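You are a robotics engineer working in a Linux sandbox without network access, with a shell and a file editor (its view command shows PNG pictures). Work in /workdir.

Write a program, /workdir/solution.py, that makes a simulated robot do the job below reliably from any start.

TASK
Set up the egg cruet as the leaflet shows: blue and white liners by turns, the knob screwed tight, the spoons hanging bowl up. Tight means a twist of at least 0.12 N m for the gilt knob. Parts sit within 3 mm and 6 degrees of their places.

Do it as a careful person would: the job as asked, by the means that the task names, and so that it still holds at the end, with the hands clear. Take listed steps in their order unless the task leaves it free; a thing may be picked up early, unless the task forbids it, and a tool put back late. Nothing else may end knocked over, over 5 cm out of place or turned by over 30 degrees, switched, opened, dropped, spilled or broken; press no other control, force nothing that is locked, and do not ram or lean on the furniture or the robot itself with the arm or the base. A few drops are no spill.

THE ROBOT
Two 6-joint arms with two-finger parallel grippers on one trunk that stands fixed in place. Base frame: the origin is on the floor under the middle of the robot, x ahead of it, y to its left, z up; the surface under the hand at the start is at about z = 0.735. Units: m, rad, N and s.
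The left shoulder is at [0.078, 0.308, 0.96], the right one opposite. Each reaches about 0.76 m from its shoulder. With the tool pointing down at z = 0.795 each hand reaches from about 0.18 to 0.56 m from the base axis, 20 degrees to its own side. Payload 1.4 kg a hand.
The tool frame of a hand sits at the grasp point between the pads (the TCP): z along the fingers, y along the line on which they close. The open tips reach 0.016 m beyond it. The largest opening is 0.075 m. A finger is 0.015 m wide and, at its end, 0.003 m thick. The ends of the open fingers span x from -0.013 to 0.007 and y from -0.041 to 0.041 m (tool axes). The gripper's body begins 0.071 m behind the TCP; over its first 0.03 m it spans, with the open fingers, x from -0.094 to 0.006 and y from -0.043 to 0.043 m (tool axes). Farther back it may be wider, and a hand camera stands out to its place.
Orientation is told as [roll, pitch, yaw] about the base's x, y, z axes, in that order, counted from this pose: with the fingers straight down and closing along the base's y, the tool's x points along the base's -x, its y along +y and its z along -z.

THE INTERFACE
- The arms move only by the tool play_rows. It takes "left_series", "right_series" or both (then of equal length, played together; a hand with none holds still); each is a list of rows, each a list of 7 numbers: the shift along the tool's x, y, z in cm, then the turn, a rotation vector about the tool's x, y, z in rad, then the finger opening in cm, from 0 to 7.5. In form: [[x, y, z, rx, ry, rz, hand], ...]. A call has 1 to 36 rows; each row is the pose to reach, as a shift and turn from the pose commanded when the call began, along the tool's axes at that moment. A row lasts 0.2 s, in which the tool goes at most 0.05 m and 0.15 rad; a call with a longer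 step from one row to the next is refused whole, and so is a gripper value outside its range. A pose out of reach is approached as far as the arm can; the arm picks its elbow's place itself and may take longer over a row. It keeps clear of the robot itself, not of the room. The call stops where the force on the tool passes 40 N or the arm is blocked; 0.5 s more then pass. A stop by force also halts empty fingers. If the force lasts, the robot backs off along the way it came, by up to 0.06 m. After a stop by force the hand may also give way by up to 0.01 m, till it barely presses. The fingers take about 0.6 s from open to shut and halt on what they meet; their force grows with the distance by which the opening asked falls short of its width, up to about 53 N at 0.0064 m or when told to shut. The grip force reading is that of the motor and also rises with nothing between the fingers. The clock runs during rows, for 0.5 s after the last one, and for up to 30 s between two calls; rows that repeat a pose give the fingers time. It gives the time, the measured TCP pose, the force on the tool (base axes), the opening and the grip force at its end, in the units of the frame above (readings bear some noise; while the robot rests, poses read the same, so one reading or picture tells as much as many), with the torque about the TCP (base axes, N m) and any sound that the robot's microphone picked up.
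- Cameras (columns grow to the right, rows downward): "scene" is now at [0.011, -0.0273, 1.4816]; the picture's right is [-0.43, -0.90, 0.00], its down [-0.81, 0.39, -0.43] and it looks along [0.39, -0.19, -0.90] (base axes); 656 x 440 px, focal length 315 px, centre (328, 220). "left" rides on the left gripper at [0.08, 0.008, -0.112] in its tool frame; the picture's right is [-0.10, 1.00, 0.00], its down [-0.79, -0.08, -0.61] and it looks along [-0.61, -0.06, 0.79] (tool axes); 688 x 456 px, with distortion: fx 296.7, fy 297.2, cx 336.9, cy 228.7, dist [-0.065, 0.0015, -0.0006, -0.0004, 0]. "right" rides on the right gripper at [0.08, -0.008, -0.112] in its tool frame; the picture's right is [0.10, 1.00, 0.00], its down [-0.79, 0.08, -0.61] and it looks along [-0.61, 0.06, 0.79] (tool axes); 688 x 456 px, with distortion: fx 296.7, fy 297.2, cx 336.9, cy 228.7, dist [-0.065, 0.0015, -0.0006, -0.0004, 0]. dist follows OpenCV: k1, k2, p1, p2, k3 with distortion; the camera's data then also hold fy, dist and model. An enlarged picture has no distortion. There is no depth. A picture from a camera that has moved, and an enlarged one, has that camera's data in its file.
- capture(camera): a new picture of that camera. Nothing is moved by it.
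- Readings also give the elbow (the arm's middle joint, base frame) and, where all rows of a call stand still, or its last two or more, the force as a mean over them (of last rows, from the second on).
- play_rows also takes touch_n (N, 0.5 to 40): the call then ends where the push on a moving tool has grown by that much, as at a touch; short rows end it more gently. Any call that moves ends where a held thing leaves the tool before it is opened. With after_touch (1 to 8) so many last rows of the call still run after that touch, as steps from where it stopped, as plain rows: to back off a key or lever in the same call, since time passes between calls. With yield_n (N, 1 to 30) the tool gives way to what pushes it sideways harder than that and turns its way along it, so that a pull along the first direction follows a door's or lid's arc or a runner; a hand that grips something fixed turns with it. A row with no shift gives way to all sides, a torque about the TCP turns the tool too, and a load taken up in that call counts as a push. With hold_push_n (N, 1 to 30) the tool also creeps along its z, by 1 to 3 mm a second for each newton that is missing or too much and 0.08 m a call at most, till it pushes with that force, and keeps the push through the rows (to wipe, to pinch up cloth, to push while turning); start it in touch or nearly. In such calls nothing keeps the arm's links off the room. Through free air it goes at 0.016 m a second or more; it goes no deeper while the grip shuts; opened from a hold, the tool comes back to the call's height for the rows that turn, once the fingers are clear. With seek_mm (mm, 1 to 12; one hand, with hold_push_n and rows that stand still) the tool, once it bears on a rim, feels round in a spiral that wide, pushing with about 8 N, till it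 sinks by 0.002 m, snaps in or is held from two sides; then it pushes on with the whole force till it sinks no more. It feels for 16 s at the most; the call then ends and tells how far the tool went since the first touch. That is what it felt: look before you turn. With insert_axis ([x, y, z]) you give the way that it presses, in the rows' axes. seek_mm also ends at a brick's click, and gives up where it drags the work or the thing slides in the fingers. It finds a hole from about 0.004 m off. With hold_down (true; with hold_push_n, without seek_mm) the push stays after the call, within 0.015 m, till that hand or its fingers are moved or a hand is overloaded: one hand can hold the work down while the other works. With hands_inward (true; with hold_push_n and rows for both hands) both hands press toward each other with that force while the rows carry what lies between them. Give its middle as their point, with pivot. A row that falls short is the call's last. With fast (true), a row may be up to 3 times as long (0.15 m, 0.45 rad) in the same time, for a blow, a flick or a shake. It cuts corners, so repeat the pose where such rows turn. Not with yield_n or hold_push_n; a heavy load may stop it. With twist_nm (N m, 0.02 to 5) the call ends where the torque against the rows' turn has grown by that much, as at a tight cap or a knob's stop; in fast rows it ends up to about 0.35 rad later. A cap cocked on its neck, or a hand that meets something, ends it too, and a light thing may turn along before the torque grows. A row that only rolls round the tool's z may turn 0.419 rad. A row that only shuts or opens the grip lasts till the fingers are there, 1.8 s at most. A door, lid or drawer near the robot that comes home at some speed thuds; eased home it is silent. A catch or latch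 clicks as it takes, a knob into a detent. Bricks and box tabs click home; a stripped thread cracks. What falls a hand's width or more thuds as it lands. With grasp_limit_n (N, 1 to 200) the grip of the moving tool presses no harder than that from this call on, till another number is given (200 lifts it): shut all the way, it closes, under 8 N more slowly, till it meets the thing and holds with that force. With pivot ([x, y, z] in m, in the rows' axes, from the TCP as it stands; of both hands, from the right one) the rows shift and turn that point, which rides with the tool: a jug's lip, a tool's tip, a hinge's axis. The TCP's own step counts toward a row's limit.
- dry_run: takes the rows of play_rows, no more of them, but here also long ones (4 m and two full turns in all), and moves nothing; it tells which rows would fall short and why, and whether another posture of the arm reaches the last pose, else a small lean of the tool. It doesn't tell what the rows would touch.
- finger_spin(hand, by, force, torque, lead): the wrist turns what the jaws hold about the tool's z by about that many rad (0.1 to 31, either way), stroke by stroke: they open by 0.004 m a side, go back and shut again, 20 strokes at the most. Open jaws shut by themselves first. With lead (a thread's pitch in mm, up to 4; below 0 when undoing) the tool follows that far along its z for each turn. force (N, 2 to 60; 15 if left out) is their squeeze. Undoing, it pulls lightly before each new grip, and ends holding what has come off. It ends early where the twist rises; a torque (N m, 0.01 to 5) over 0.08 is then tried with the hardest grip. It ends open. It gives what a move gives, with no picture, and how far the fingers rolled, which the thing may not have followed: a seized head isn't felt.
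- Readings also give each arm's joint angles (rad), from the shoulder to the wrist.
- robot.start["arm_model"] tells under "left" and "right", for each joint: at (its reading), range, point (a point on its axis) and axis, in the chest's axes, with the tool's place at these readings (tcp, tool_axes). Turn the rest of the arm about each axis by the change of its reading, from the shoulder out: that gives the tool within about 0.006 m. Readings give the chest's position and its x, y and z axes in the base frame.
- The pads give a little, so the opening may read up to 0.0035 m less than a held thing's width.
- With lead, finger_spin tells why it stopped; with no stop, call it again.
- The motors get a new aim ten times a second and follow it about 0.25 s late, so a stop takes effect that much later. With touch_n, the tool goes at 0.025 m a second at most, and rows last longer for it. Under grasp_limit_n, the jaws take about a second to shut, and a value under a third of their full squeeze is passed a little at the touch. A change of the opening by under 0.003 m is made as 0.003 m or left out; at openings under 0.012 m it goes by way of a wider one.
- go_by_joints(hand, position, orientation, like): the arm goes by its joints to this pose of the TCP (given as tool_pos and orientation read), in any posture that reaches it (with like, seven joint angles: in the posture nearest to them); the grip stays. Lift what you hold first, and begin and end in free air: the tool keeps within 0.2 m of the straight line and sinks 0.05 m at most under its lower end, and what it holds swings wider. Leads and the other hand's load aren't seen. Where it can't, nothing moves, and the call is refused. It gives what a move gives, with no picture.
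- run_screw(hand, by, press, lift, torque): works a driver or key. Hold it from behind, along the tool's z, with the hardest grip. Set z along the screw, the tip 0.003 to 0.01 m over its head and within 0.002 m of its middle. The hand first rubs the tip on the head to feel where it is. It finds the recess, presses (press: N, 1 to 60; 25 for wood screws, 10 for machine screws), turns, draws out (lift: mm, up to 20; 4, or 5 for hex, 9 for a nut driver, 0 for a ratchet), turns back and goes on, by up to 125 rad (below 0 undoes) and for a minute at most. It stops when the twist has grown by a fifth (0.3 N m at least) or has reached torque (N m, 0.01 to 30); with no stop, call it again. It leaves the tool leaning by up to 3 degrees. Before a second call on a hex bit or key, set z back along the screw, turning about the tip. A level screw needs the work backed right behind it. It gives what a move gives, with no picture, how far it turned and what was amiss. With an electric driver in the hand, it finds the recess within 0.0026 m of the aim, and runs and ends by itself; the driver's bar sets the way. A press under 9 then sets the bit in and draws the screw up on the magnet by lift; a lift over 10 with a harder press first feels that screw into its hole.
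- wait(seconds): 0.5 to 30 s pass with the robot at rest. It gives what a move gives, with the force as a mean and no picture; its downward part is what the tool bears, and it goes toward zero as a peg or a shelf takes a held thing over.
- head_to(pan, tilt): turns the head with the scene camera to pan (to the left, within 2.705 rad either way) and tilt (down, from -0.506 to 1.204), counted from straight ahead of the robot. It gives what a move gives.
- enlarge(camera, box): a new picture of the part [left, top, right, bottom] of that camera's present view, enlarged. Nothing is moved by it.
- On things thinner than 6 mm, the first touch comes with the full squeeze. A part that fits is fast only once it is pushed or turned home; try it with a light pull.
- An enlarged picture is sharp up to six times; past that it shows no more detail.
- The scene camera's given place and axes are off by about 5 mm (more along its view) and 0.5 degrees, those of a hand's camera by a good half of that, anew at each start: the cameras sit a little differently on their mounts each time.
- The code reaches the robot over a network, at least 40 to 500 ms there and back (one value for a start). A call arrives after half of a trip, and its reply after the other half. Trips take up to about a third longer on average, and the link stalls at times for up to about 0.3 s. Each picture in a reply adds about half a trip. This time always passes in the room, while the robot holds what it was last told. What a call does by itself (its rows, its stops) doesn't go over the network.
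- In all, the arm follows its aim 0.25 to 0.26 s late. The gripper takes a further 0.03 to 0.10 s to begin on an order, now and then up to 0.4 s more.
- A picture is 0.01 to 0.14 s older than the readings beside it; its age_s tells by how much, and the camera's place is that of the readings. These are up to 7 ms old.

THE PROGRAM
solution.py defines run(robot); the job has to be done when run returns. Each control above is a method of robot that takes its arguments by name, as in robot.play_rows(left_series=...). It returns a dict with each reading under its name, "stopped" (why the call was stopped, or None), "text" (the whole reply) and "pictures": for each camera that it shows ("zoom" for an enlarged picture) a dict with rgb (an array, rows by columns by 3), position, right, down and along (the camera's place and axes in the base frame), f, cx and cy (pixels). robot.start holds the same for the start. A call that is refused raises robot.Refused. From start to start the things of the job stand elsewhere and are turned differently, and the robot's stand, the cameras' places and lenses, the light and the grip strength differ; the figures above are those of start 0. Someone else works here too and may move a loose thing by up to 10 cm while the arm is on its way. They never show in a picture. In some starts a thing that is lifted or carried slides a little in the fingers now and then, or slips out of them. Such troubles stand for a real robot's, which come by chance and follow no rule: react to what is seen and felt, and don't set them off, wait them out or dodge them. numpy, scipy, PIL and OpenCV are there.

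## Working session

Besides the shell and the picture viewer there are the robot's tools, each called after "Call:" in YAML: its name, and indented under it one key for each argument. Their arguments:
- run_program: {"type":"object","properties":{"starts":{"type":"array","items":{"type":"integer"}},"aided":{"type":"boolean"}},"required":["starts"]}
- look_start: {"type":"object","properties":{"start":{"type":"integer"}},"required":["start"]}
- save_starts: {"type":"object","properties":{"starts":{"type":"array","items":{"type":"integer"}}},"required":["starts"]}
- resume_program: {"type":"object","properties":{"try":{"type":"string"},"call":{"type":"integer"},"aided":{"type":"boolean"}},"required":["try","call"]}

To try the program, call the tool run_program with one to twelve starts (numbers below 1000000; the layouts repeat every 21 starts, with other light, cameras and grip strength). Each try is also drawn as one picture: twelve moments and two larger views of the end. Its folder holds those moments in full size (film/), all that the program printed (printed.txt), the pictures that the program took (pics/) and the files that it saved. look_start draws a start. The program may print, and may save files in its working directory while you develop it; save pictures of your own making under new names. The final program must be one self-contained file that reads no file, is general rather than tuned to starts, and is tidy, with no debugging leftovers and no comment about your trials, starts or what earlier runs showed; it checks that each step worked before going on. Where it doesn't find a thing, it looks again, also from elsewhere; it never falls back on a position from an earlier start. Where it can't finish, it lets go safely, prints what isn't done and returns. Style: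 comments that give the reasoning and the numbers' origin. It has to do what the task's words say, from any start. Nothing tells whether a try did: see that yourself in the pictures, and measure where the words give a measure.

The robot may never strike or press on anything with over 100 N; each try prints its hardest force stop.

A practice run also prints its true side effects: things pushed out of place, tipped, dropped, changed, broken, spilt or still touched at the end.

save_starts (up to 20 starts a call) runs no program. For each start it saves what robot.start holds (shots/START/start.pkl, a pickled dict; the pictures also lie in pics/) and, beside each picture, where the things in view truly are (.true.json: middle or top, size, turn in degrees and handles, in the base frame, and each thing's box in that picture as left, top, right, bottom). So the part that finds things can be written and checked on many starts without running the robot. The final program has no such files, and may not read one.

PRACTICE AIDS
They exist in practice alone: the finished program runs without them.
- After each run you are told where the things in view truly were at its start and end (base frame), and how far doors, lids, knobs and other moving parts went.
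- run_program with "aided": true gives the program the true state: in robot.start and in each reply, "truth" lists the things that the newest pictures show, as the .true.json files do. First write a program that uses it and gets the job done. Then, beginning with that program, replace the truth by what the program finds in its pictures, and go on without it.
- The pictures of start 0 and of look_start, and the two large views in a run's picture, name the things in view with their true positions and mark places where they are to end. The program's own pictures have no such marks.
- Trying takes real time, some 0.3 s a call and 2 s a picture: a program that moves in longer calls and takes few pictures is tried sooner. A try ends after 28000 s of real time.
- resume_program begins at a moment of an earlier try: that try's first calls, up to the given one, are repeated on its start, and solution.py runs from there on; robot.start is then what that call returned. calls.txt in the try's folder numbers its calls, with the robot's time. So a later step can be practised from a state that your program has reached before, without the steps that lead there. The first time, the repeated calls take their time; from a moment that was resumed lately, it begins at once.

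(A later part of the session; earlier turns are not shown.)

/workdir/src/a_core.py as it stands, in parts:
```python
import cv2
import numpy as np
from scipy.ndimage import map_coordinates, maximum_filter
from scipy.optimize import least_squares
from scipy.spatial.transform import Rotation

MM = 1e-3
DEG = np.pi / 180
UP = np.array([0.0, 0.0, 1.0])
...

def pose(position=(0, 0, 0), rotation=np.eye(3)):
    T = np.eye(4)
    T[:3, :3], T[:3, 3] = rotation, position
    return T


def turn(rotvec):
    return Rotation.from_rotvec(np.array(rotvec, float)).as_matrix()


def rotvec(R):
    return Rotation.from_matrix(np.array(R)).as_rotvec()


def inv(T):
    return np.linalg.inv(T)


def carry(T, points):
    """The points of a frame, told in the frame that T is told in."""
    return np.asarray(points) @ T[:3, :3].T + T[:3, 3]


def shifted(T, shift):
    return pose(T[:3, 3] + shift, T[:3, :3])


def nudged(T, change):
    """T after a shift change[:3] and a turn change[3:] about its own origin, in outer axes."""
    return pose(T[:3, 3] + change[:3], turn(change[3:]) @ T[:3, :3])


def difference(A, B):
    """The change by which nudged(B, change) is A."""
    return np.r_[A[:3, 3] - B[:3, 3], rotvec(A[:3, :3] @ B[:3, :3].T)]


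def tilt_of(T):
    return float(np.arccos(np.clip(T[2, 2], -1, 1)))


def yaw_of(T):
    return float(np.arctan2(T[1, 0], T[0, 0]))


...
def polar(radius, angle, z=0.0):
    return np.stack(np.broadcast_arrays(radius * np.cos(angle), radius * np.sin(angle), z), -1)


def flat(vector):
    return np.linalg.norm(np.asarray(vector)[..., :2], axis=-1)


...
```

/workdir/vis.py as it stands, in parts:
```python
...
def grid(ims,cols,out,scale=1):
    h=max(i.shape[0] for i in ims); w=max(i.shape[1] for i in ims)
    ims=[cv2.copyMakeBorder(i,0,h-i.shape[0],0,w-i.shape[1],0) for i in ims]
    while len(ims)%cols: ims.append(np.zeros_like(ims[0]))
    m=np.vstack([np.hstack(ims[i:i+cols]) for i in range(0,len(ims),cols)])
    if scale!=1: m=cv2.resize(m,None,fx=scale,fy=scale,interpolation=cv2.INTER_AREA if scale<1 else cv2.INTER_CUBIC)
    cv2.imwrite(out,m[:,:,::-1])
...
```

View /workdir/pics/a.png

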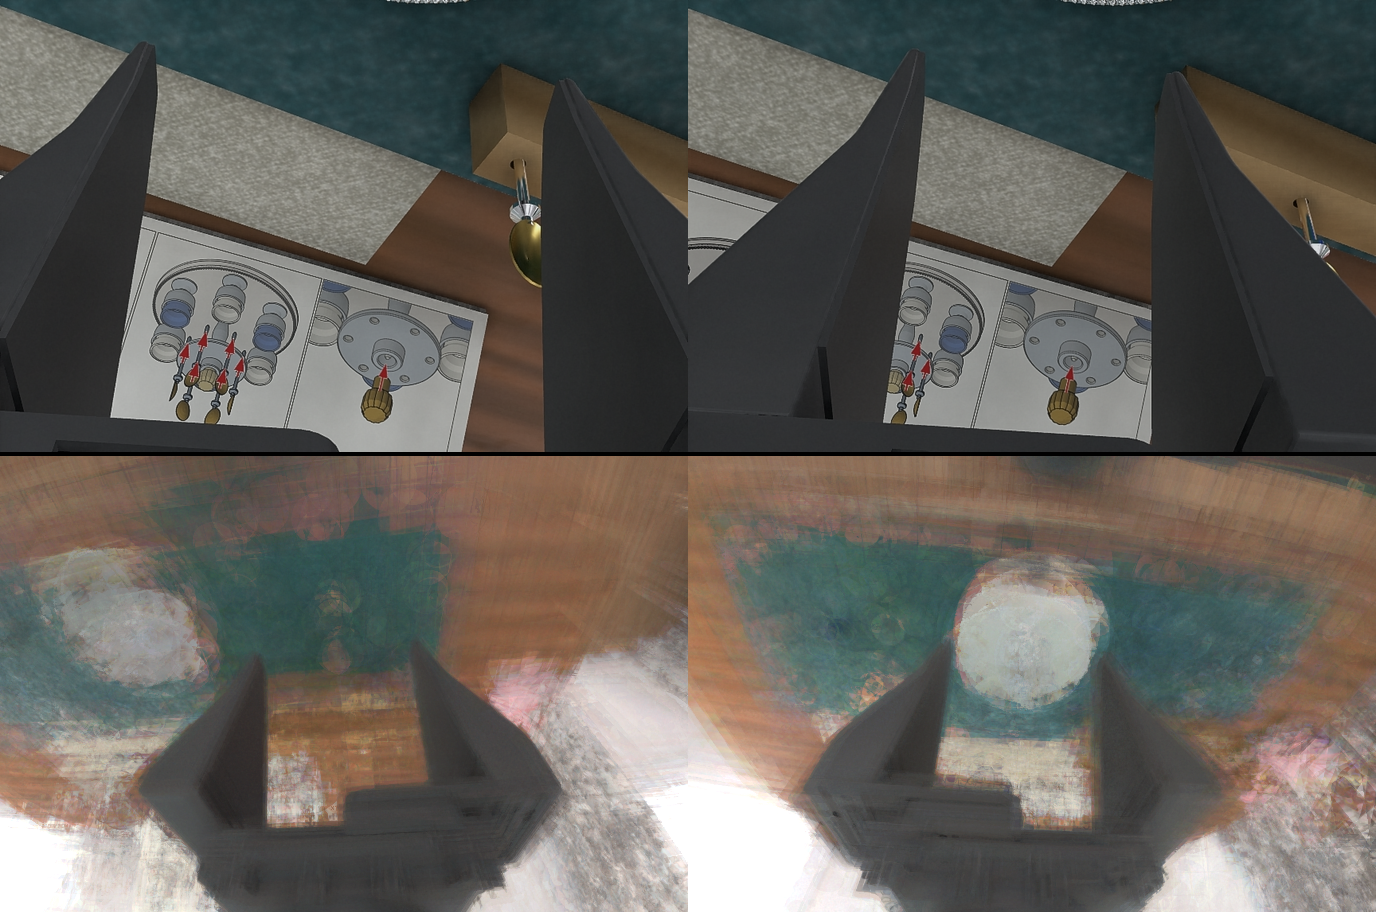

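```bash
cd /workdir; cat > src/b_shapes.py <<'E'


# ---------------------------------------------------------------- solids that shapes are made of

PLAIN, GILT, DARK = range(3)  # an edge is any change of colour, the end of gilt or the end of black


def along(a, b, spacing):
    """The middles of equal stretches from a to b, none longer than spacing."""
    count = int(np.ceil(np.linalg.norm(b - a) / spacing))
    return a + (np.arange(count)[:, None] + 0.5) / count * (b - a)


class Lathe:
    """A turned solid. Its section is listed as (r, z) in mm, from the axis round the outside and
    back. Pictures show the circles of the corners `rims` and the sides of the faces `flanks`; of a
    gilt solid they show the whole silhouette instead."""

    CELL = 0.2 * MM

    def __init__(self, section, rims=(), flanks=(), tint=PLAIN):
        self.section, self.tint = np.array(section, float) * MM, tint
        run = np.diff(self.section, axis=0)
        self.normals = run[:, ::-1] * [1, -1] / np.linalg.norm(run, axis=1, keepdims=True)
        self.rims = range(1, len(run)) if tint == GILT else rims
        self.flanks = range(len(run)) if tint == GILT else flanks
        self.low, self.high = self.section[:, 1].min(), self.section[:, 1].max()
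        self.radius = self.section[:, 0].max()
        cells = np.round((self.section - [0, self.low]) / self.CELL).astype(np.int32)
        self.filled = cv2.fillPoly(np.zeros(cells.max(0)[::-1] + 2, np.uint8), [cells], 1)

    def surface(self, spacing):
        rings = np.vstack([along(a, b, spacing) for a, b in zip(self.section, self.section[1:])]
                          + [self.section])
        return np.vstack([polar(r, np.linspace(0, 2 * np.pi, int(7 * r / spacing) + 2), z)
                          for r, z in rings])

    def edges(self, eye, spacing):
        """Points on the edges seen from eye, the edges' directions and the outward normals."""
        bearing, found = np.arctan2(eye[1], eye[0]), [np.zeros((0, 9))]
        for i in self.rims:
            (r, z), faces = self.section[i], self.normals[[i - 1, i % len(self.normals)]]
            count = int(np.clip(2 * np.pi * r / spacing, 12, 160))
            angle = bearing + np.arange(count) * 2 * np.pi / count
            if self.tint == GILT:  # on the silhouette one face is turned to the eye, one away
                front = [np.sum(polar(a, angle, b) * (eye - polar(r, angle, z)), 1) > 0
                         for a, b in faces]
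                angle = angle[front[0] != front[1]]
            out = faces.sum(0) / np.linalg.norm(faces.sum(0))
            found.append(np.c_[polar(r, angle, z), polar(1, angle + np.pi / 2),
                               polar(out[0], angle, out[1])])
        for i in self.flanks:
            a, b = self.normals[i]
            r, z = along(*self.section[i:i + 2], spacing).T
            cosine = (a * r + b * (z - eye[2])) / (a * flat(eye) + 1e-12)  # where sight grazes
            r, z, cosine = (v[np.abs(cosine) < 0.97] for v in (r, z, cosine))
            for angle in (bearing + np.arccos(cosine), bearing - np.arccos(cosine)):
                found.append(np.c_[polar(r, angle, z), polar(-b, angle, a), polar(a, angle, b)])
        return np.split(np.vstack(found), 3, axis=1)

    def hides(self, points, eye):
        ray = eye - points
        with np.errstate(all="ignore"):  # the stretch of each ray inside the bounding cylinder
            ends = (np.array([[self.low], [self.high]]) - points[:, 2]) / ray[:, 2]
            middle = -np.sum(points[:, :2] * ray[:, :2], 1) / flat(ray) ** 2
            half = np.sqrt(middle ** 2 + (self.radius ** 2 - flat(points) ** 2) / flat(ray) ** 2)
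            first = np.maximum(np.maximum(ends.min(0), middle - half), 0)
            last = np.minimum(np.minimum(ends.max(0), middle + half), 1)
        hidden = first < last
        steps = np.linspace(first[hidden], last[hidden], 40, axis=1)[..., None]
        inside = points[hidden, None] + steps * ray[hidden, None]
        hidden[hidden] = self.filled[np.round((inside[..., 2] - self.low) / self.CELL).astype(int),
                                     np.round(flat(inside) / self.CELL).astype(int)].any(1)
        return hidden


class Block:
    """A convex solid round the given corners (mm). Pictures show the `lines`: (from, to, outward)."""

    def __init__(self, corners, lines=(), tint=PLAIN):
        self.corners, self.tint = np.array(corners, float) * MM, tint
        self.hull = ConvexHull(self.corners)
        self.lines = np.reshape(lines, (-1, 3, 3)) * [[MM], [MM], [1]]

    def surface(self, spacing):
        points = [self.corners]
        for a, b, c in self.corners[self.hull.simplices]:
            count = int(max(map(np.linalg.norm, (b - a, c - a, c - b))) / spacing) + 1
            i, j = np.tril_indices(count + 1)
            points.append(a + (np.outer(i, b - a) + np.outer(j, c - b)) / count)
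        return np.vstack(points)

    def edges(self, eye, spacing):
        found = [np.r_[point, b - a, out] for a, b, out in self.lines
                 for point in along(a, b, spacing)]
        return np.split(np.reshape(found, (-1, 9)), 3, axis=1)

    def hides(self, points, eye):
        normals, offsets = self.hull.equations[:, :3], self.hull.equations[:, 3]
        rise = (eye - points) @ normals.T + 1e-12
        crossing = -(points @ normals.T + offsets) / rise
        first = np.where(rise < 0, crossing, 0).max(1, initial=0)
        return first < np.where(rise > 0, crossing, 1).min(1, initial=1)


def box(xs, ys, zs):
    return [(x, y, z) for x in xs for y in ys for z in zs]


class Shape:
    """Solids, each with the (possibly stretching) transform that puts it in the shape's frame."""

    def __init__(self, name, pieces):
        self.name = name
        self.pieces = [p if isinstance(p, tuple) else (p, np.eye(4)) for p in pieces]

    @cached_property
    def cloud(self):
        return self.surface(1.5 * MM)

    def surface(self, spacing):
        points = np.vstack([carry(T, solid.surface(spacing)) for solid, T in self.pieces])
        return points[np.unique(np.round(points / (0.7 * spacing)), axis=0, return_index=True)[1]]

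    def at(self, T):
        return [(solid, T @ place) for solid, place in self.pieces]


# ---------------------------------------------------------------- the things of the job
# All sizes are in mm, measured on pictures from several sides and rounded. Each thing's frame has
# its origin in the middle of its foot and z up its axis; the stand's origin is on top of its plate.

MAT, TABLE = -16 * MM, -24 * MM  # their heights, from the top of the plate
PEG_PLACES = [pose(polar(78 * MM, (30 + 60 * k) * DEG)) for k in range(6)]
HOLE_PLACES = [pose(polar(41 * MM, k * 60 * DEG), turn(k * 60 * DEG * UP)) for k in range(6)]

PLATE = Lathe([(0, -16), (110.5, -16), (110.5, -8), (104, 1.2), (101, 0), (0, 0)], rims=[3])
POST = Lathe([(0, 0), (20, 0), (19, 3), (7, 13), (10, 35), (7, 72), (13, 82), (13, 84), (7, 84),
              (7, 90), (3, 90), (3, 100), (0, 100)])
PEG = Lathe([(0, 2), (3.5, 2), (3.5, 10.5), (2.5, 12), (0, 12)], tint=GILT)
PEG.rims = [2, 3]  # its foot merges with its mirror image in the plate
STAND = Shape("stand", [PLATE, POST] + [(PEG, place) for place in PEG_PLACES])

CUP = Shape("cup", [Lathe(
    [(0, 0), (18.3, 0), (18.3, 2), (10.5, 6), (7.5, 12), (7.5, 16.5), (13, 19), (18, 23),
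     (21.4, 28), (21.4, 40.5), (22.7, 41.5), (22.7, 42.8), (20, 42.8), (19.5, 28), (0, 20)],
    rims=[2, 11, 12], flanks=[8])])
LINER = Lathe([(0, 0), (18.2, 0), (18.4, 21), (20.8, 25), (20.8, 35), (17.8, 35), (16, 4), (0, 3)],
              rims=[1, 4, 5], flanks=[1, 3])
BLUE_LINER, WHITE_LINER = Shape("blue liner", [LINER]), Shape("white liner", [LINER])

DISC = Lathe([(0, 0), (50, 0), (50, 5), (13, 5), (13, 19), (7, 19), (7, 10), (0, 10)], rims=[2, 4])
HOLE = Lathe([(0, 4), (3.4, 4), (3.4, 5), (0, 5)], rims=[2])
RING = Shape("ring", [DISC] + [(HOLE, place) for place in HOLE_PLACES])

KNOB = Shape("knob", [Lathe([(0, 0), (7.5, 0), (7.5, 16), (14.5, 22), (14.5, 35), (10.5, 41),
                             (0, 45)], tint=GILT)])

HANDLE = Lathe([(0, 0), (2.4, 1), (2.4, 73), (6, 73), (6, 75), (2.4, 78.5), (0, 80)],
               rims=[4], flanks=[1])
BOWL = Lathe([(11 * np.sin(a), -15.7 * np.cos(a)) for a in np.linspace(0, np.pi, 17)], tint=GILT)
SPOON = Shape("spoon", [HANDLE, (BOWL, pose([0, 0, 95.2 * MM], np.diag([0.25, 1, 1])))])
E
cat > src/c_vision.py <<'E'


# ---------------------------------------------------------------- finding shapes in pictures

def camera_of(picture):
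    axes = np.c_[picture["right"], picture["down"], picture["along"]]
    return pose(picture["position"], turn(rotvec(axes)))


class View:
    """A picture without distortion and the pose of its camera (x right, y down, z along)."""

    BINS = 16  # directions of an edge that the coarse search tells apart

    def __init__(self, picture, camera):
        self.camera, self.f = camera, picture["f"]
        self.centre = np.array([picture["cx"], picture["cy"]]) - 0.5
        self.size = np.array(picture["rgb"].shape[1::-1])
        rgb = cv2.GaussianBlur(picture["rgb"].astype(np.float32), (0, 0), 0.8)
        r, g, b = cv2.split(rgb)
        gilt = (np.minimum(r, g) - b - 0.3 * np.abs(r - g)) / (r + g + b + 45)  # wood is redder
        self.layers = np.dstack([rgb, gilt])
        self.maps = {}

    def pixels(self, points):
        seen = carry(inv(self.camera), points)
        return self.centre + self.f * seen[..., :2] / np.maximum(seen[..., 2:], 0.01)

    def pixels_per_metre(self, point):
        return self.f / max(carry(inv(self.camera), point)[2], 0.01)

    def on_level(self, pixels, z):
        """Where the pixels' rays meet the level z."""
        slopes = (np.atleast_2d(pixels) - self.centre) / self.f
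        rays = np.c_[slopes, np.ones(len(slopes))] @ self.camera[:3, :3].T
        return self.camera[:3, 3] + rays * (z - self.camera[2, 3]) / rays[:, 2:]

    def colours(self, pixels):
        return cv2.remap(self.layers, np.float32(pixels), None, cv2.INTER_LINEAR,
                         borderMode=cv2.BORDER_REPLICATE)

    @staticmethod
    def strength(change, brightness, tint):
        """How clear an edge is, from the layers' change over two pixels outward. The factors
        make a faint but sure edge of either kind come out near 0.1."""
        if tint == GILT:
            return -2.5 * change[..., 3]
        size = np.sqrt(np.einsum("...i,...i", change[..., :3], change[..., :3]) / 3)
        if tint == DARK:
            size = size * (change[..., :3].max(-1) > 0)
        return size / (brightness + 20)

    def edge_map(self, tint, slack):
        """For each direction and pixel: is there such an edge within `slack` pixels? Speckle and
        glitter have edges everywhere, so half of the neighbourhood's mean is taken off."""
        if (tint, slack) not in self.maps:
            dx, dy = (cv2.Sobel(self.layers, -1, *order, scale=0.25) for order in ((1, 0), (0, 1)))
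            brightness = cv2.blur(self.layers[..., 1], (9, 9))
            count = self.BINS // 2 if tint == PLAIN else self.BINS
            raw = [self.strength(np.float32(np.cos(a)) * dx + np.float32(np.sin(a)) * dy,
                                 brightness, tint)
                   for a in np.arange(count) * 2 * np.pi / self.BINS]
            maps = []
            for k, across in enumerate(raw):
                clear = np.maximum(across - np.abs(raw[(k + self.BINS // 4) % count]), 0)
                clear = cv2.dilate(clear / (clear + 0.1), np.ones((2 * slack + 1,) * 2))
                maps.append(clear - 0.5 * cv2.blur(clear, (8 * slack + 9,) * 2))
            self.maps[tint, slack] = np.array(maps)
        return self.maps[tint, slack]

    def nearest_edges(self, pixels, normals, tints, reach):
        """Searches `reach` pixels either way along each normal. Gives the distance to the best
        edge there, near ones being preferred, and its strength."""
        step = max(0.5, reach / 16)
        offsets = np.arange(-np.ceil(reach / step) - 1, np.ceil(reach / step) + 2) * step
        line, wide = pixels[:, None] + offsets[:, None] * normals[:, None], max(1, step)
        outer, inner = (self.colours(line + s * wide * normals[:, None]) for s in (1, -1))
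        brightness = outer[..., :3].mean((1, 2))[:, None]
        edge = np.zeros(line.shape[:2])
        for tint in np.unique(tints):
            rows = tints == tint
            edge[rows] = self.strength((outer - inner)[rows], brightness[rows], tint)
        before, here, after = edge[:, :-2], edge[:, 1:-1], edge[:, 2:]
        peaks = np.where((here > before) & (here >= after), np.maximum(here, 0), 0)
        best = np.argmax(peaks / (peaks + 0.2) * np.exp(-0.7 * (offsets[1:-1] / reach) ** 2), 1)
        before, here, after, peaks = (v[np.arange(len(best)), best]
                                      for v in (before, here, after, peaks))
        between = 0.5 * (before - after) / np.minimum(before - 2 * here + after, -1e-9)
        return offsets[1:-1][best] + step * np.clip(between, -0.5, 0.5), peaks

    def outline(self, shape, T, others=(), spacing=2.0 * MM):
        """The shape's edge points that are in sight (in its own frame), their outward normals in
        the picture, and their tints. `others` are (solid, pose) pairs that may hide them."""
        eye, found = self.camera[:3, 3], []
        for solid, place in shape.at(T):
            points, runs, outs = solid.edges(carry(inv(place), eye), spacing)
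            outs = outs @ inv(place)[:3, :3]
            found.append(np.c_[carry(place, points), runs @ place[:3, :3].T,
                               outs / np.linalg.norm(outs, axis=1, keepdims=True),
                               np.full(len(points), solid.tint)])
        found = np.vstack(found)
        pixels = self.pixels(found[:, :3])
        found = found[np.all((pixels > 3) & (pixels < self.size - 4), axis=1)]
        for solid, place in shape.at(T) + list(others):
            back = inv(place)  # rays start a little off the surface, or it would hide itself
            found = found[~solid.hides(carry(back, found[:, :3] + 0.7 * MM * found[:, 6:9]),
                                       carry(back, eye))]
        points, runs, outs, tints = np.split(found, [3, 6, 9], axis=1)
        pixels = self.pixels(points)
        normals = (self.pixels(points + 1e-4 * runs) - pixels)[:, ::-1] * [1, -1]
        normals /= np.linalg.norm(normals, axis=1, keepdims=True) + 1e-12
        normals[np.sum(normals * (self.pixels(points + 1e-4 * outs) - pixels), 1) < 0] *= -1
        return carry(inv(T), points), normals, tints[:, 0].astype(int)

    def scan(self, shape, T, shifts, stride, others=()):
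        """A coarse score for the shape at T moved by each of the shifts, which lie stride apart."""
        points, normals, tints = self.outline(shape, T, others, spacing=4 * MM)
        if len(points) < 8:
            return np.zeros(len(shifts))
        chosen = np.unique(np.linspace(0, len(points) - 1, 120).astype(int))
        points, normals, tints = points[chosen], normals[chosen], tints[chosen]
        seen = (np.float32(carry(inv(self.camera) @ T, points)).T[:, None]
                + np.float32(shifts @ self.camera[:3, :3]).T[..., None])
        column, row = (np.clip(seen[i] / seen[2] * np.float32(self.f) + np.float32(self.centre[i])
                               + 0.5, 0, self.size[i] - 1).astype(np.int32) for i in (0, 1))
        bins = np.round(np.arctan2(*normals.T[::-1]) * self.BINS / (2 * np.pi)).astype(int)
        slack = 2 ** int(np.log2(max(0.6 * stride * self.pixels_per_metre(T[:3, 3]), 1)))
        total = 0
        for tint in np.unique(tints):
            maps, own = self.edge_map(tint, slack), tints == tint
            total = total + maps[bins[own] % len(maps), row[:, own], column[:, own]].sum(1)
        return total / len(points)


Match = namedtuple("Match", "pose score doubt")  # score: 0 to 1; doubt: the pose's covariance


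def doubt(shift, tilt, axes=np.eye(3)):
    """The covariance of a pose from its spreads along and about the given axes."""
    both = np.kron(np.eye(2), axes)
    return both @ np.diag(np.r_[np.broadcast_to(shift, 3), np.broadcast_to(tilt, 3)] ** 2) @ both.T


def fit(sights, shape, T, reach, expected, spread):
    """Moves the shape from T till its edges lie on those in the pictures. `sights` are pairs of a
    view and the solids that may hide the shape in it. The search starts `reach` (m) wide and
    narrows; what the pictures leave open is settled by the expected pose and its covariance."""
    prior, rounds = inv(spread), max(0, int(np.ceil(np.log(reach / (0.4 * MM)) / np.log(1.5))))
    for round_, reach in enumerate(reach / 1.5 ** np.minimum(np.arange(rounds + 2), rounds)):
        if round_ % 3 == 0:
            outlines = [view.outline(shape, T, others) for view, others in sights]
        slopes, gaps, weights, widths, scores = [], [], [], [], []
        for (view, _), (points, normals, tints) in zip(sights, outlines):
            if len(points) < 8:
                continue
            points = carry(T, points)
            pixels, seen = view.pixels(points), carry(inv(view.camera), points)
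            width = max(1.5, reach * view.f / seen[:, 2].mean())
            gap, strength = view.nearest_edges(pixels, normals, tints, width)
            push = np.c_[normals, -np.sum(normals * seen[:, :2], 1) / seen[:, 2]]
            push = (push * view.f / seen[:, 2:]) @ view.camera[:3, :3].T
            slopes.append(np.c_[push, np.cross(points - T[:3, 3], push)])
            gaps.append(gap)
            weights.append(strength ** 2 / (strength ** 2 + 0.06 ** 2))
            widths.append(np.full(len(gap), 0.4 * width))
            scores.append(weights[-1] * (np.abs(gap) < 0.7 * width))
        if not slopes:
            return Match(T, 0.0, spread)
        slope, gap, weight, width = map(np.concatenate, (slopes, gaps, weights, widths))
        change, off = np.zeros(6), difference(expected, T)
        for _ in range(3):  # neighbouring points err alike, so each counts as a quarter only
            trust = 0.25 * weight / (width ** 2 + (gap - slope @ change) ** 2)
            normal = slope.T @ (slope * trust[:, None]) + prior
            change = np.linalg.solve(normal, slope.T @ (trust * gap) + prior @ off)
        T = nudged(T, change)
    return Match(T, float(np.concatenate(scores).mean()), inv(normal))


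def peaks_of(places, scores, count, apart):
    """The indices of the best scores whose places are at least `apart` from each other."""
    chosen, scores = [], np.array(scores, float)
    while len(chosen) < count and scores.max() > 0:
        chosen.append(int(np.argmax(scores)))
        scores[np.linalg.norm(places - places[chosen[-1]], axis=1) < apart] = 0
    return chosen


def lattice(stride, *half_widths):
    axes = [np.arange(-int(half / stride), int(half / stride) + 1) * stride for half in half_widths]
    return np.stack(np.meshgrid(*axes), -1).reshape(-1, len(axes))


def locate(view, shape, guesses, window, spread, others=(), tries=3):
    """The best match of the shape near any of the guessed poses; window holds the half widths of
    the search along x, y and z."""
    stride = max(1.5 * MM, max(window) / 20)
    shifts = lattice(stride, *window)
    scores = np.array([view.scan(shape, T, shifts, stride, others) for T in guesses])
    best = Match(guesses[0], 0.0, spread)
    starts = [(row[k], shifted(T, shifts[k])) for T, row in zip(guesses, scores)
              for k in peaks_of(shifts, row, tries, 2.5 * stride)]
    for _, T in sorted(starts, key=lambda start: -start[0])[:tries]:
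        best = max(best, fit([(view, others)], shape, T, 1.5 * stride, T, spread),
                   key=lambda match: match.score)
    return best


def mosaic(pictures):
    """Joins enlargements of one view. Their borders fade into each other and so make no edges."""
    f = min(p["f"] for p in pictures)
    corners = np.array([(np.array([[0, 0], p["rgb"].shape[1::-1]]) - [p["cx"], p["cy"]]) * f / p["f"]
                        for p in pictures])
    centre = -corners[:, 0].min(0)
    size = tuple(np.ceil(corners[:, 1].max(0) + centre).astype(int))
    total = 0
    for p, (corner, _) in zip(pictures, corners):
        rows, columns = (np.minimum(np.arange(n), np.arange(n)[::-1]) + 1e-2 for n in p["rgb"].shape[:2])
        weight = np.float32(np.outer(rows, columns))[..., None]
        scale = f / p["f"]
        place = np.c_[scale * np.eye(2), corner + centre + 0.5 * scale - 0.5]
        total = total + cv2.warpAffine(np.dstack([p["rgb"] * weight, weight]), place, size)
    return dict(pictures[0], rgb=total[..., :3] / (total[..., 3:] + 1e-9), f=f,
                cx=centre[0], cy=centre[1])
E
python - <<'E'
s=open('/workdir/src/a_core.py').read()
s=s.replace('''import cv2
import numpy as np
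from scipy.ndimage import map_coordinates, maximum_filter
from scipy.optimize import least_squares
''','''from collections import namedtuple
from functools import cached_property

import cv2
import numpy as np
from scipy.optimize import least_squares, linear_sum_assignment
from scipy.spatial import ConvexHull
''')
open('/workdir/src/a_core.py','w').write(s)
E
cat > dev.py <<'E'
import glob,pickle,json,time,sys
for f in sorted(glob.glob('/workdir/src/[a-x]_*.py')): exec(compile(open(f).read(),f,'exec'))
from vis import grid,loadpic
np.set_printoptions(precision=4,suppress=True,linewidth=170)
def draw(view,items,im=None,k=1,col=(255,0,0),others=()):
    if im is None:
        im=np.clip(view.layers[...,:3],0,255).astype(np.uint8)
        if k!=1: im=cv2.resize(im,None,fx=k,fy=k,interpolation=cv2.INTER_CUBIC)
        im=np.ascontiguousarray(im)
    for shape,T in items:
        P,N,t=view.outline(shape,T,others)
        for p in (view.pixels(carry(T,P))+0.5)*k-0.5: cv2.circle(im,(int(round(p[0]*16)),int(round(p[1]*16))),12,col,-1,cv2.LINE_AA,4)
    return im
def crop(view,im,P,half,k=1,out=300):
    p=(view.pixels(P)+0.5)*k; h=int(half*view.pixels_per_metre(P)*k)
    return cv2.resize(cv2.getRectSubPix(im,(2*h,2*h),(float(p[0]),float(p[1]))),(out,out),interpolation=cv2.INTER_AREA if 2*h>out else cv2.INTER_CUBIC)
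def ptxt(T): return '%s tilt %.1f yaw %.1f'%((T[:3,3]*1000).round(1),tilt_of(T)/DEG,yaw_of(T)/DEG)
E
cat > t1.py <<'E'
from dev import *
ims=[]
for s in (0,1,2,3,5,7,11,12,14,16,17,19):
    L=pickle.load(open(f'runs/008_start{s}/log.pkl','rb'))
    t=time.time(); pic=mosaic([l['pic'] for l in L[2:]]); v=View(pic,camera_of(pic)); t1=time.time()-t
    sp=min([t['centre'] for t in L[0]['truth'] if t['name']=='egg spoon'],key=lambda c:c[1])
    t=time.time()
    m=locate(v,STAND,[pose([0.42,-0.05,0.759],turn(a*DEG*UP)) for a in range(-30,30,5)],(0.2,0.3,0),doubt(0.02,[0.02,0.02,0.1]),tries=4)
    print(s,pic['rgb'].shape,ptxt(m.pose),'%.2f'%m.score,(m.pose[:2,3]-sp[:2]).round(4),'sd',(np.sqrt(np.diag(m.doubt))*1000).round(2),'%.2f %.2f'%(t1,time.time()-t))
    ims.append(crop(v,draw(v,[(STAND,m.pose)],k=2),m.pose[:3,3],0.12,2,420))
grid(ims[:8],4,'pics/a.png')
E
python t1.py
```

```text
0 (440, 1212, 3) [ 368.6 -201.8  758.2] tilt 0.1 yaw -0.1 0.95 [-0.1304 -0.1088] sd [0.49 0.31 1.07 4.62 4.71 2.66] 0.04 0.45
1 (440, 1218, 3) [430.4  -1.3 752.4] tilt 0.4 yaw -0.2 0.93 [-0.1186 -0.1083] sd [0.62 0.12 1.16 4.94 4.95 2.95] 0.03 0.36
2 (440, 1214, 3) [ 419.9 -154.1  757.4] tilt 0.2 yaw 0.2 0.96 [-0.1291 -0.1111] sd [0.6  0.27 1.14 4.63 4.71 2.9 ] 0.03 0.34
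3 (441, 1213, 3) [372.7 -55.8 761.9] tilt 0.3 yaw 0.1 0.94 [-0.1263 -0.1128] sd [0.5  0.14 1.08 5.1  5.24 2.68] 0.03 0.35
5 (440, 1211, 3) [ 425.7 -146.   749. ] tilt 0.1 yaw 0.5 0.94 [-0.1233 -0.103 ] sd [0.61 0.25 1.15 4.65 4.7  2.78] 0.03 0.34
7 (440, 1213, 3) [ 415.7 -154.1  750.5] tilt 0.4 yaw -0.3 0.95 [-0.1333 -0.1111] sd [0.59 0.26 1.13 4.63 4.66 2.69] 0.03 0.35
11 (441, 1212, 3) [419.2 -95.2 760.5] tilt 0.3 yaw 0.3 0.95 [-0.1298 -0.1022] sd [0.59 0.19 1.12 4.79 4.88 2.74] 0.03 0.35
12 (441, 1212, 3) [ 323.9 -143.8  763.3] tilt 0.2 yaw 0.5 0.93 [-0.1251 -0.1008] sd [0.41 0.22 1.03 5.13 5.2  2.53] 0.03 0.35
14 (441, 1213, 3) [ 473.  -105.7  756.3] tilt 0.2 yaw -0.2 0.94 [-0.126  -0.1127] sd [0.71 0.21 1.18 4.47 4.53 2.84] 0.03 0.37
16 (440, 1215, 3) [ 428.8 -151.1  755.8] tilt 0.6 yaw 0.1 0.95 [-0.1202 -0.1081] sd [0.61 0.26 1.13 4.57 4.61 2.68] 0.03 0.37
17 (440, 1214, 3) [363.2 -10.8 757.7] tilt 0.5 yaw -0.0 0.95 [-0.1358 -0.1178] sd [0.48 0.11 1.07 5.17 5.37 2.63] 0.03 0.36
19 (440, 1216, 3) [427.6  -9.1 764. ] tilt 0.6 yaw 0.1 0.97 [-0.1214 -0.1161] sd [0.63 0.12 1.16 4.86 5.   3.11] 0.03 0.36
```

View /workdir/pics/a.png

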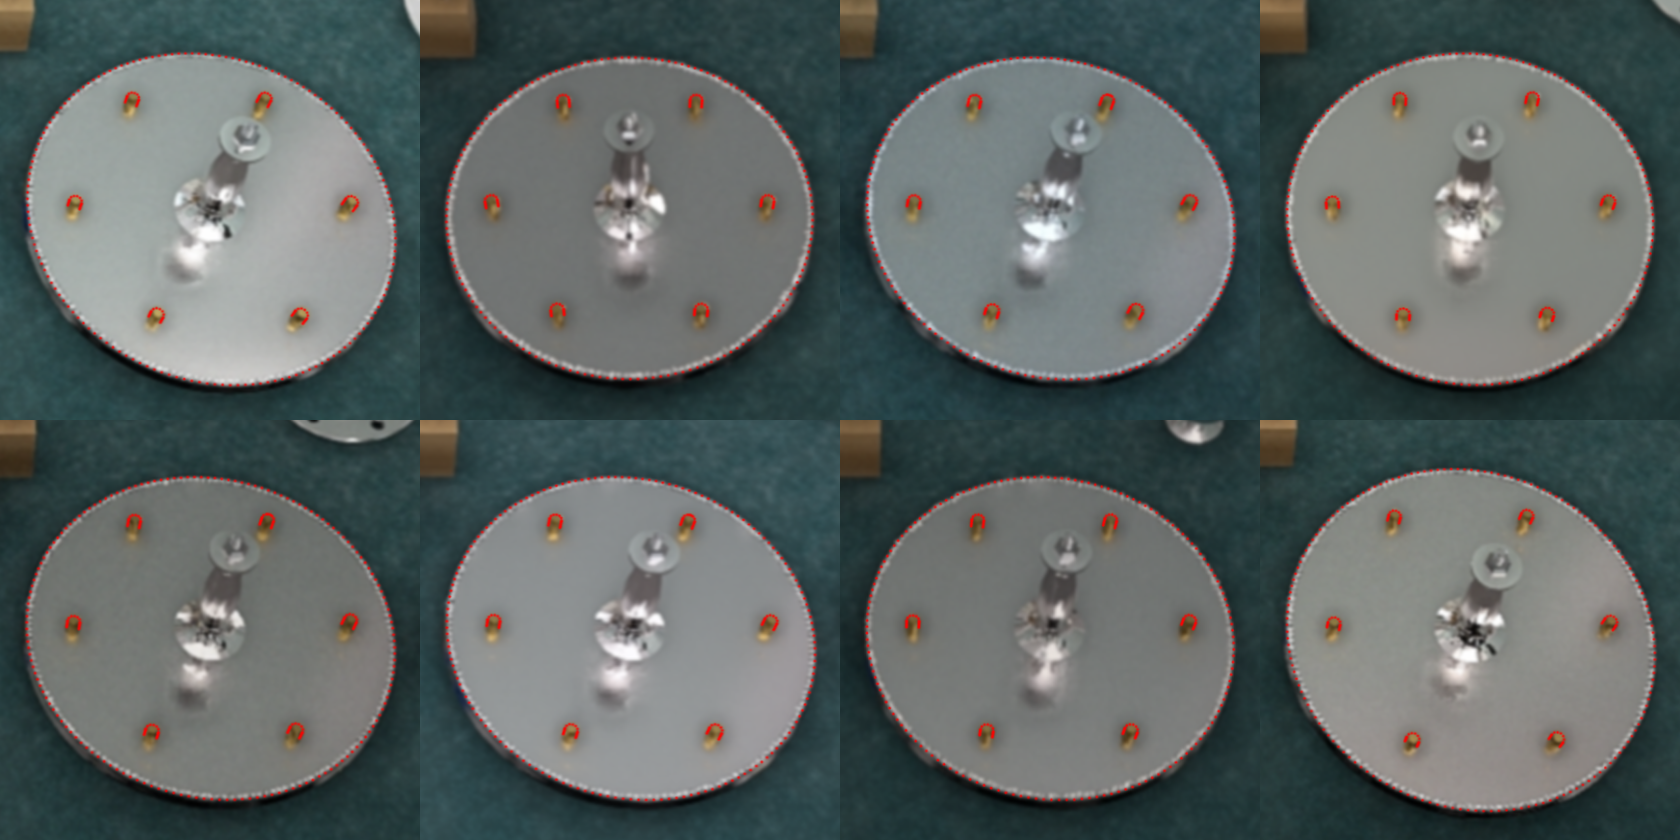

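```bash
cd /workdir; cat > t1.py <<'E'
from dev import *
L=pickle.load(open(f'runs/008_start0/log.pkl','rb'))
pic=L[0]['pic']; v=View(pic,camera_of(pic))
px=np.array([(357,165),(501,176),(533,62),(366,52)],float)
def corners(x): 
    T=pose([x[0],x[1],0.735],turn(x[2]*UP)@turn([0,x[5],0])); return carry(T,[(0,x[3]/2,0),(0,-x[3]/2,0),(0,-x[3]/2,x[4]),(0,x[3]/2,x[4])])
r=least_squares(lambda x:(v.pixels(corners(x))-px).ravel(),[0.68,-0.3,0,0.4,0.2,0.3]); print(r.x,r.fun)
L=pickle.load(open(f'runs/009_start16/log.pkl','rb'))
pic=L[2]['pic']; v=View(pic,camera_of(pic)); m=locate(v,STAND,[pose([0.42,-0.15,0.759])],(0.03,0.03,0),doubt(0.02,[0.02,0.02,0.1])); print(ptxt(m.pose))
C=pose([0.42,-0.153,0.759])@inv(m.pose)
pic=L[3]['pic']; v=View(pic,C@camera_of(pic))
print('bottom front',v.on_level(np.array([(782-720,688-540),(1369-720,690-540)]),0.743))
for z in (0.785,0.789,0.793): print(z,v.on_level(np.array([(764-720,633-540),(1374-720,634-540),(772-720,585-540),(1372-720,586-540),(797-720,609-540),(1343-720,609-540)]),z)[:,:2].ravel())
ims=[]
for s in (0,14,12,2):
    L=pickle.load(open(f'runs/008_start{s}/log.pkl','rb')); ims.append(L[0]['pic']['rgb'])
grid(ims,2,'pics/a.png')
E
python t1.py
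```

```text
[ 0.6241 -0.3033 -0.095   0.4328  0.3056  0.6497] [-0.8569  0.1371  0.0644 -0.1977 -0.0289 -0.254   0.7224  0.3171]
[ 429.  -151.2  755.4] tilt 0.5 yaw 0.2
bottom front [[ 0.5374  0.2221  0.743 ]
 [ 0.5362 -0.0573  0.743 ]]
0.785 [ 0.5387  0.2216  0.5381 -0.0572  0.5662  0.2213  0.5656 -0.0573  0.5523  0.2081  0.5523 -0.0434]
0.789 [ 0.5357  0.2204  0.5351 -0.0569  0.5631  0.22    0.5625 -0.0569  0.5493  0.207   0.5493 -0.0431]
0.793 [ 0.5328  0.2192  0.5322 -0.0565  0.56    0.2188  0.5594 -0.0566  0.5463  0.2058  0.5463 -0.0429]
```

View /workdir/pics/a.png

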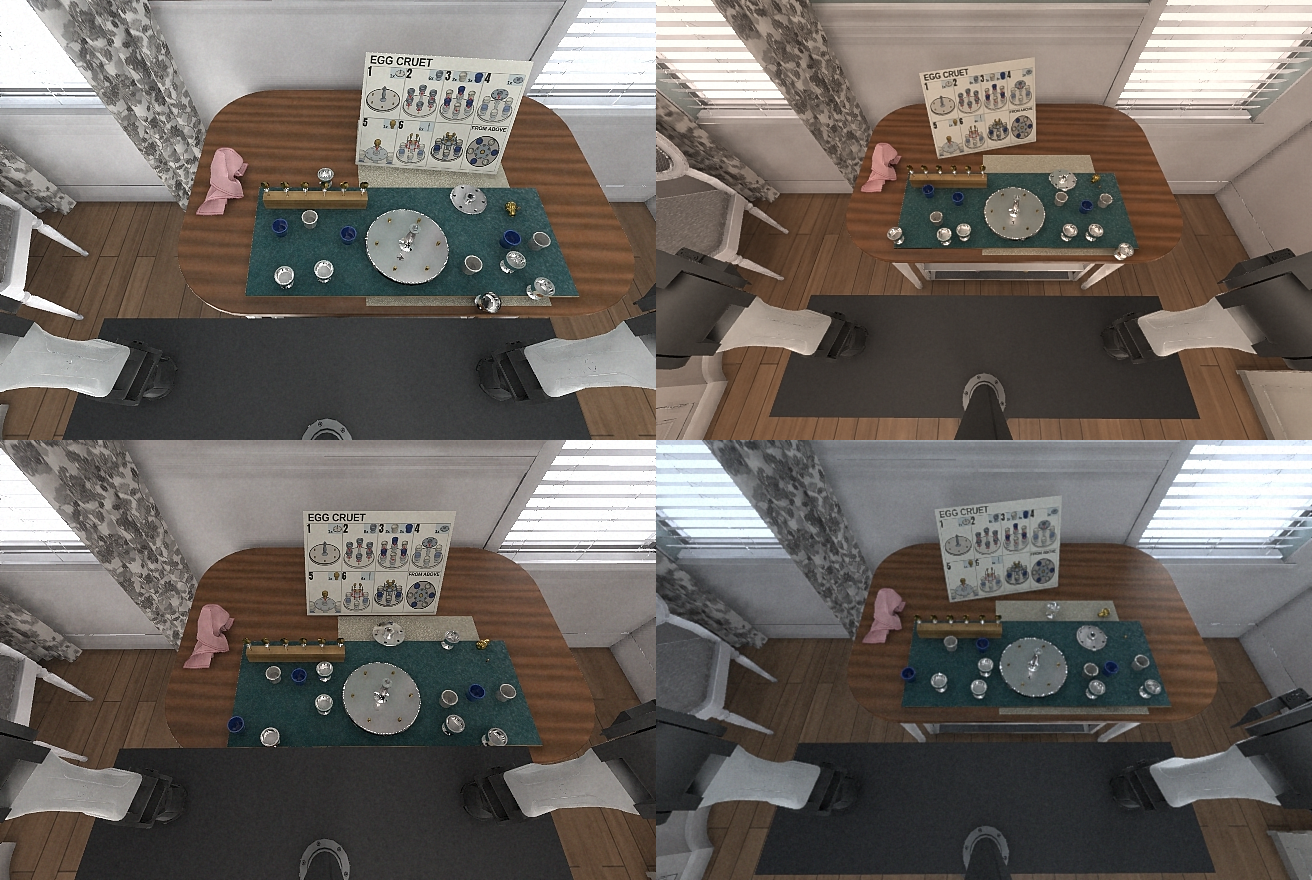

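```bash
cd /workdir; ls runs/008_start12/film; python -c "
import cv2
im=cv2.imread('runs/008_start12/film.png'); print(im.shape)"
```

```text
00_0s.png
01_0s.png
02_5s.png
03_5s.png
04_5s.png
05_5s.png
06_7s.png
07_7s.png
08_7s.png
09_7s.png
10_8s.png
11_8s.png
(1000, 1280, 3)
```

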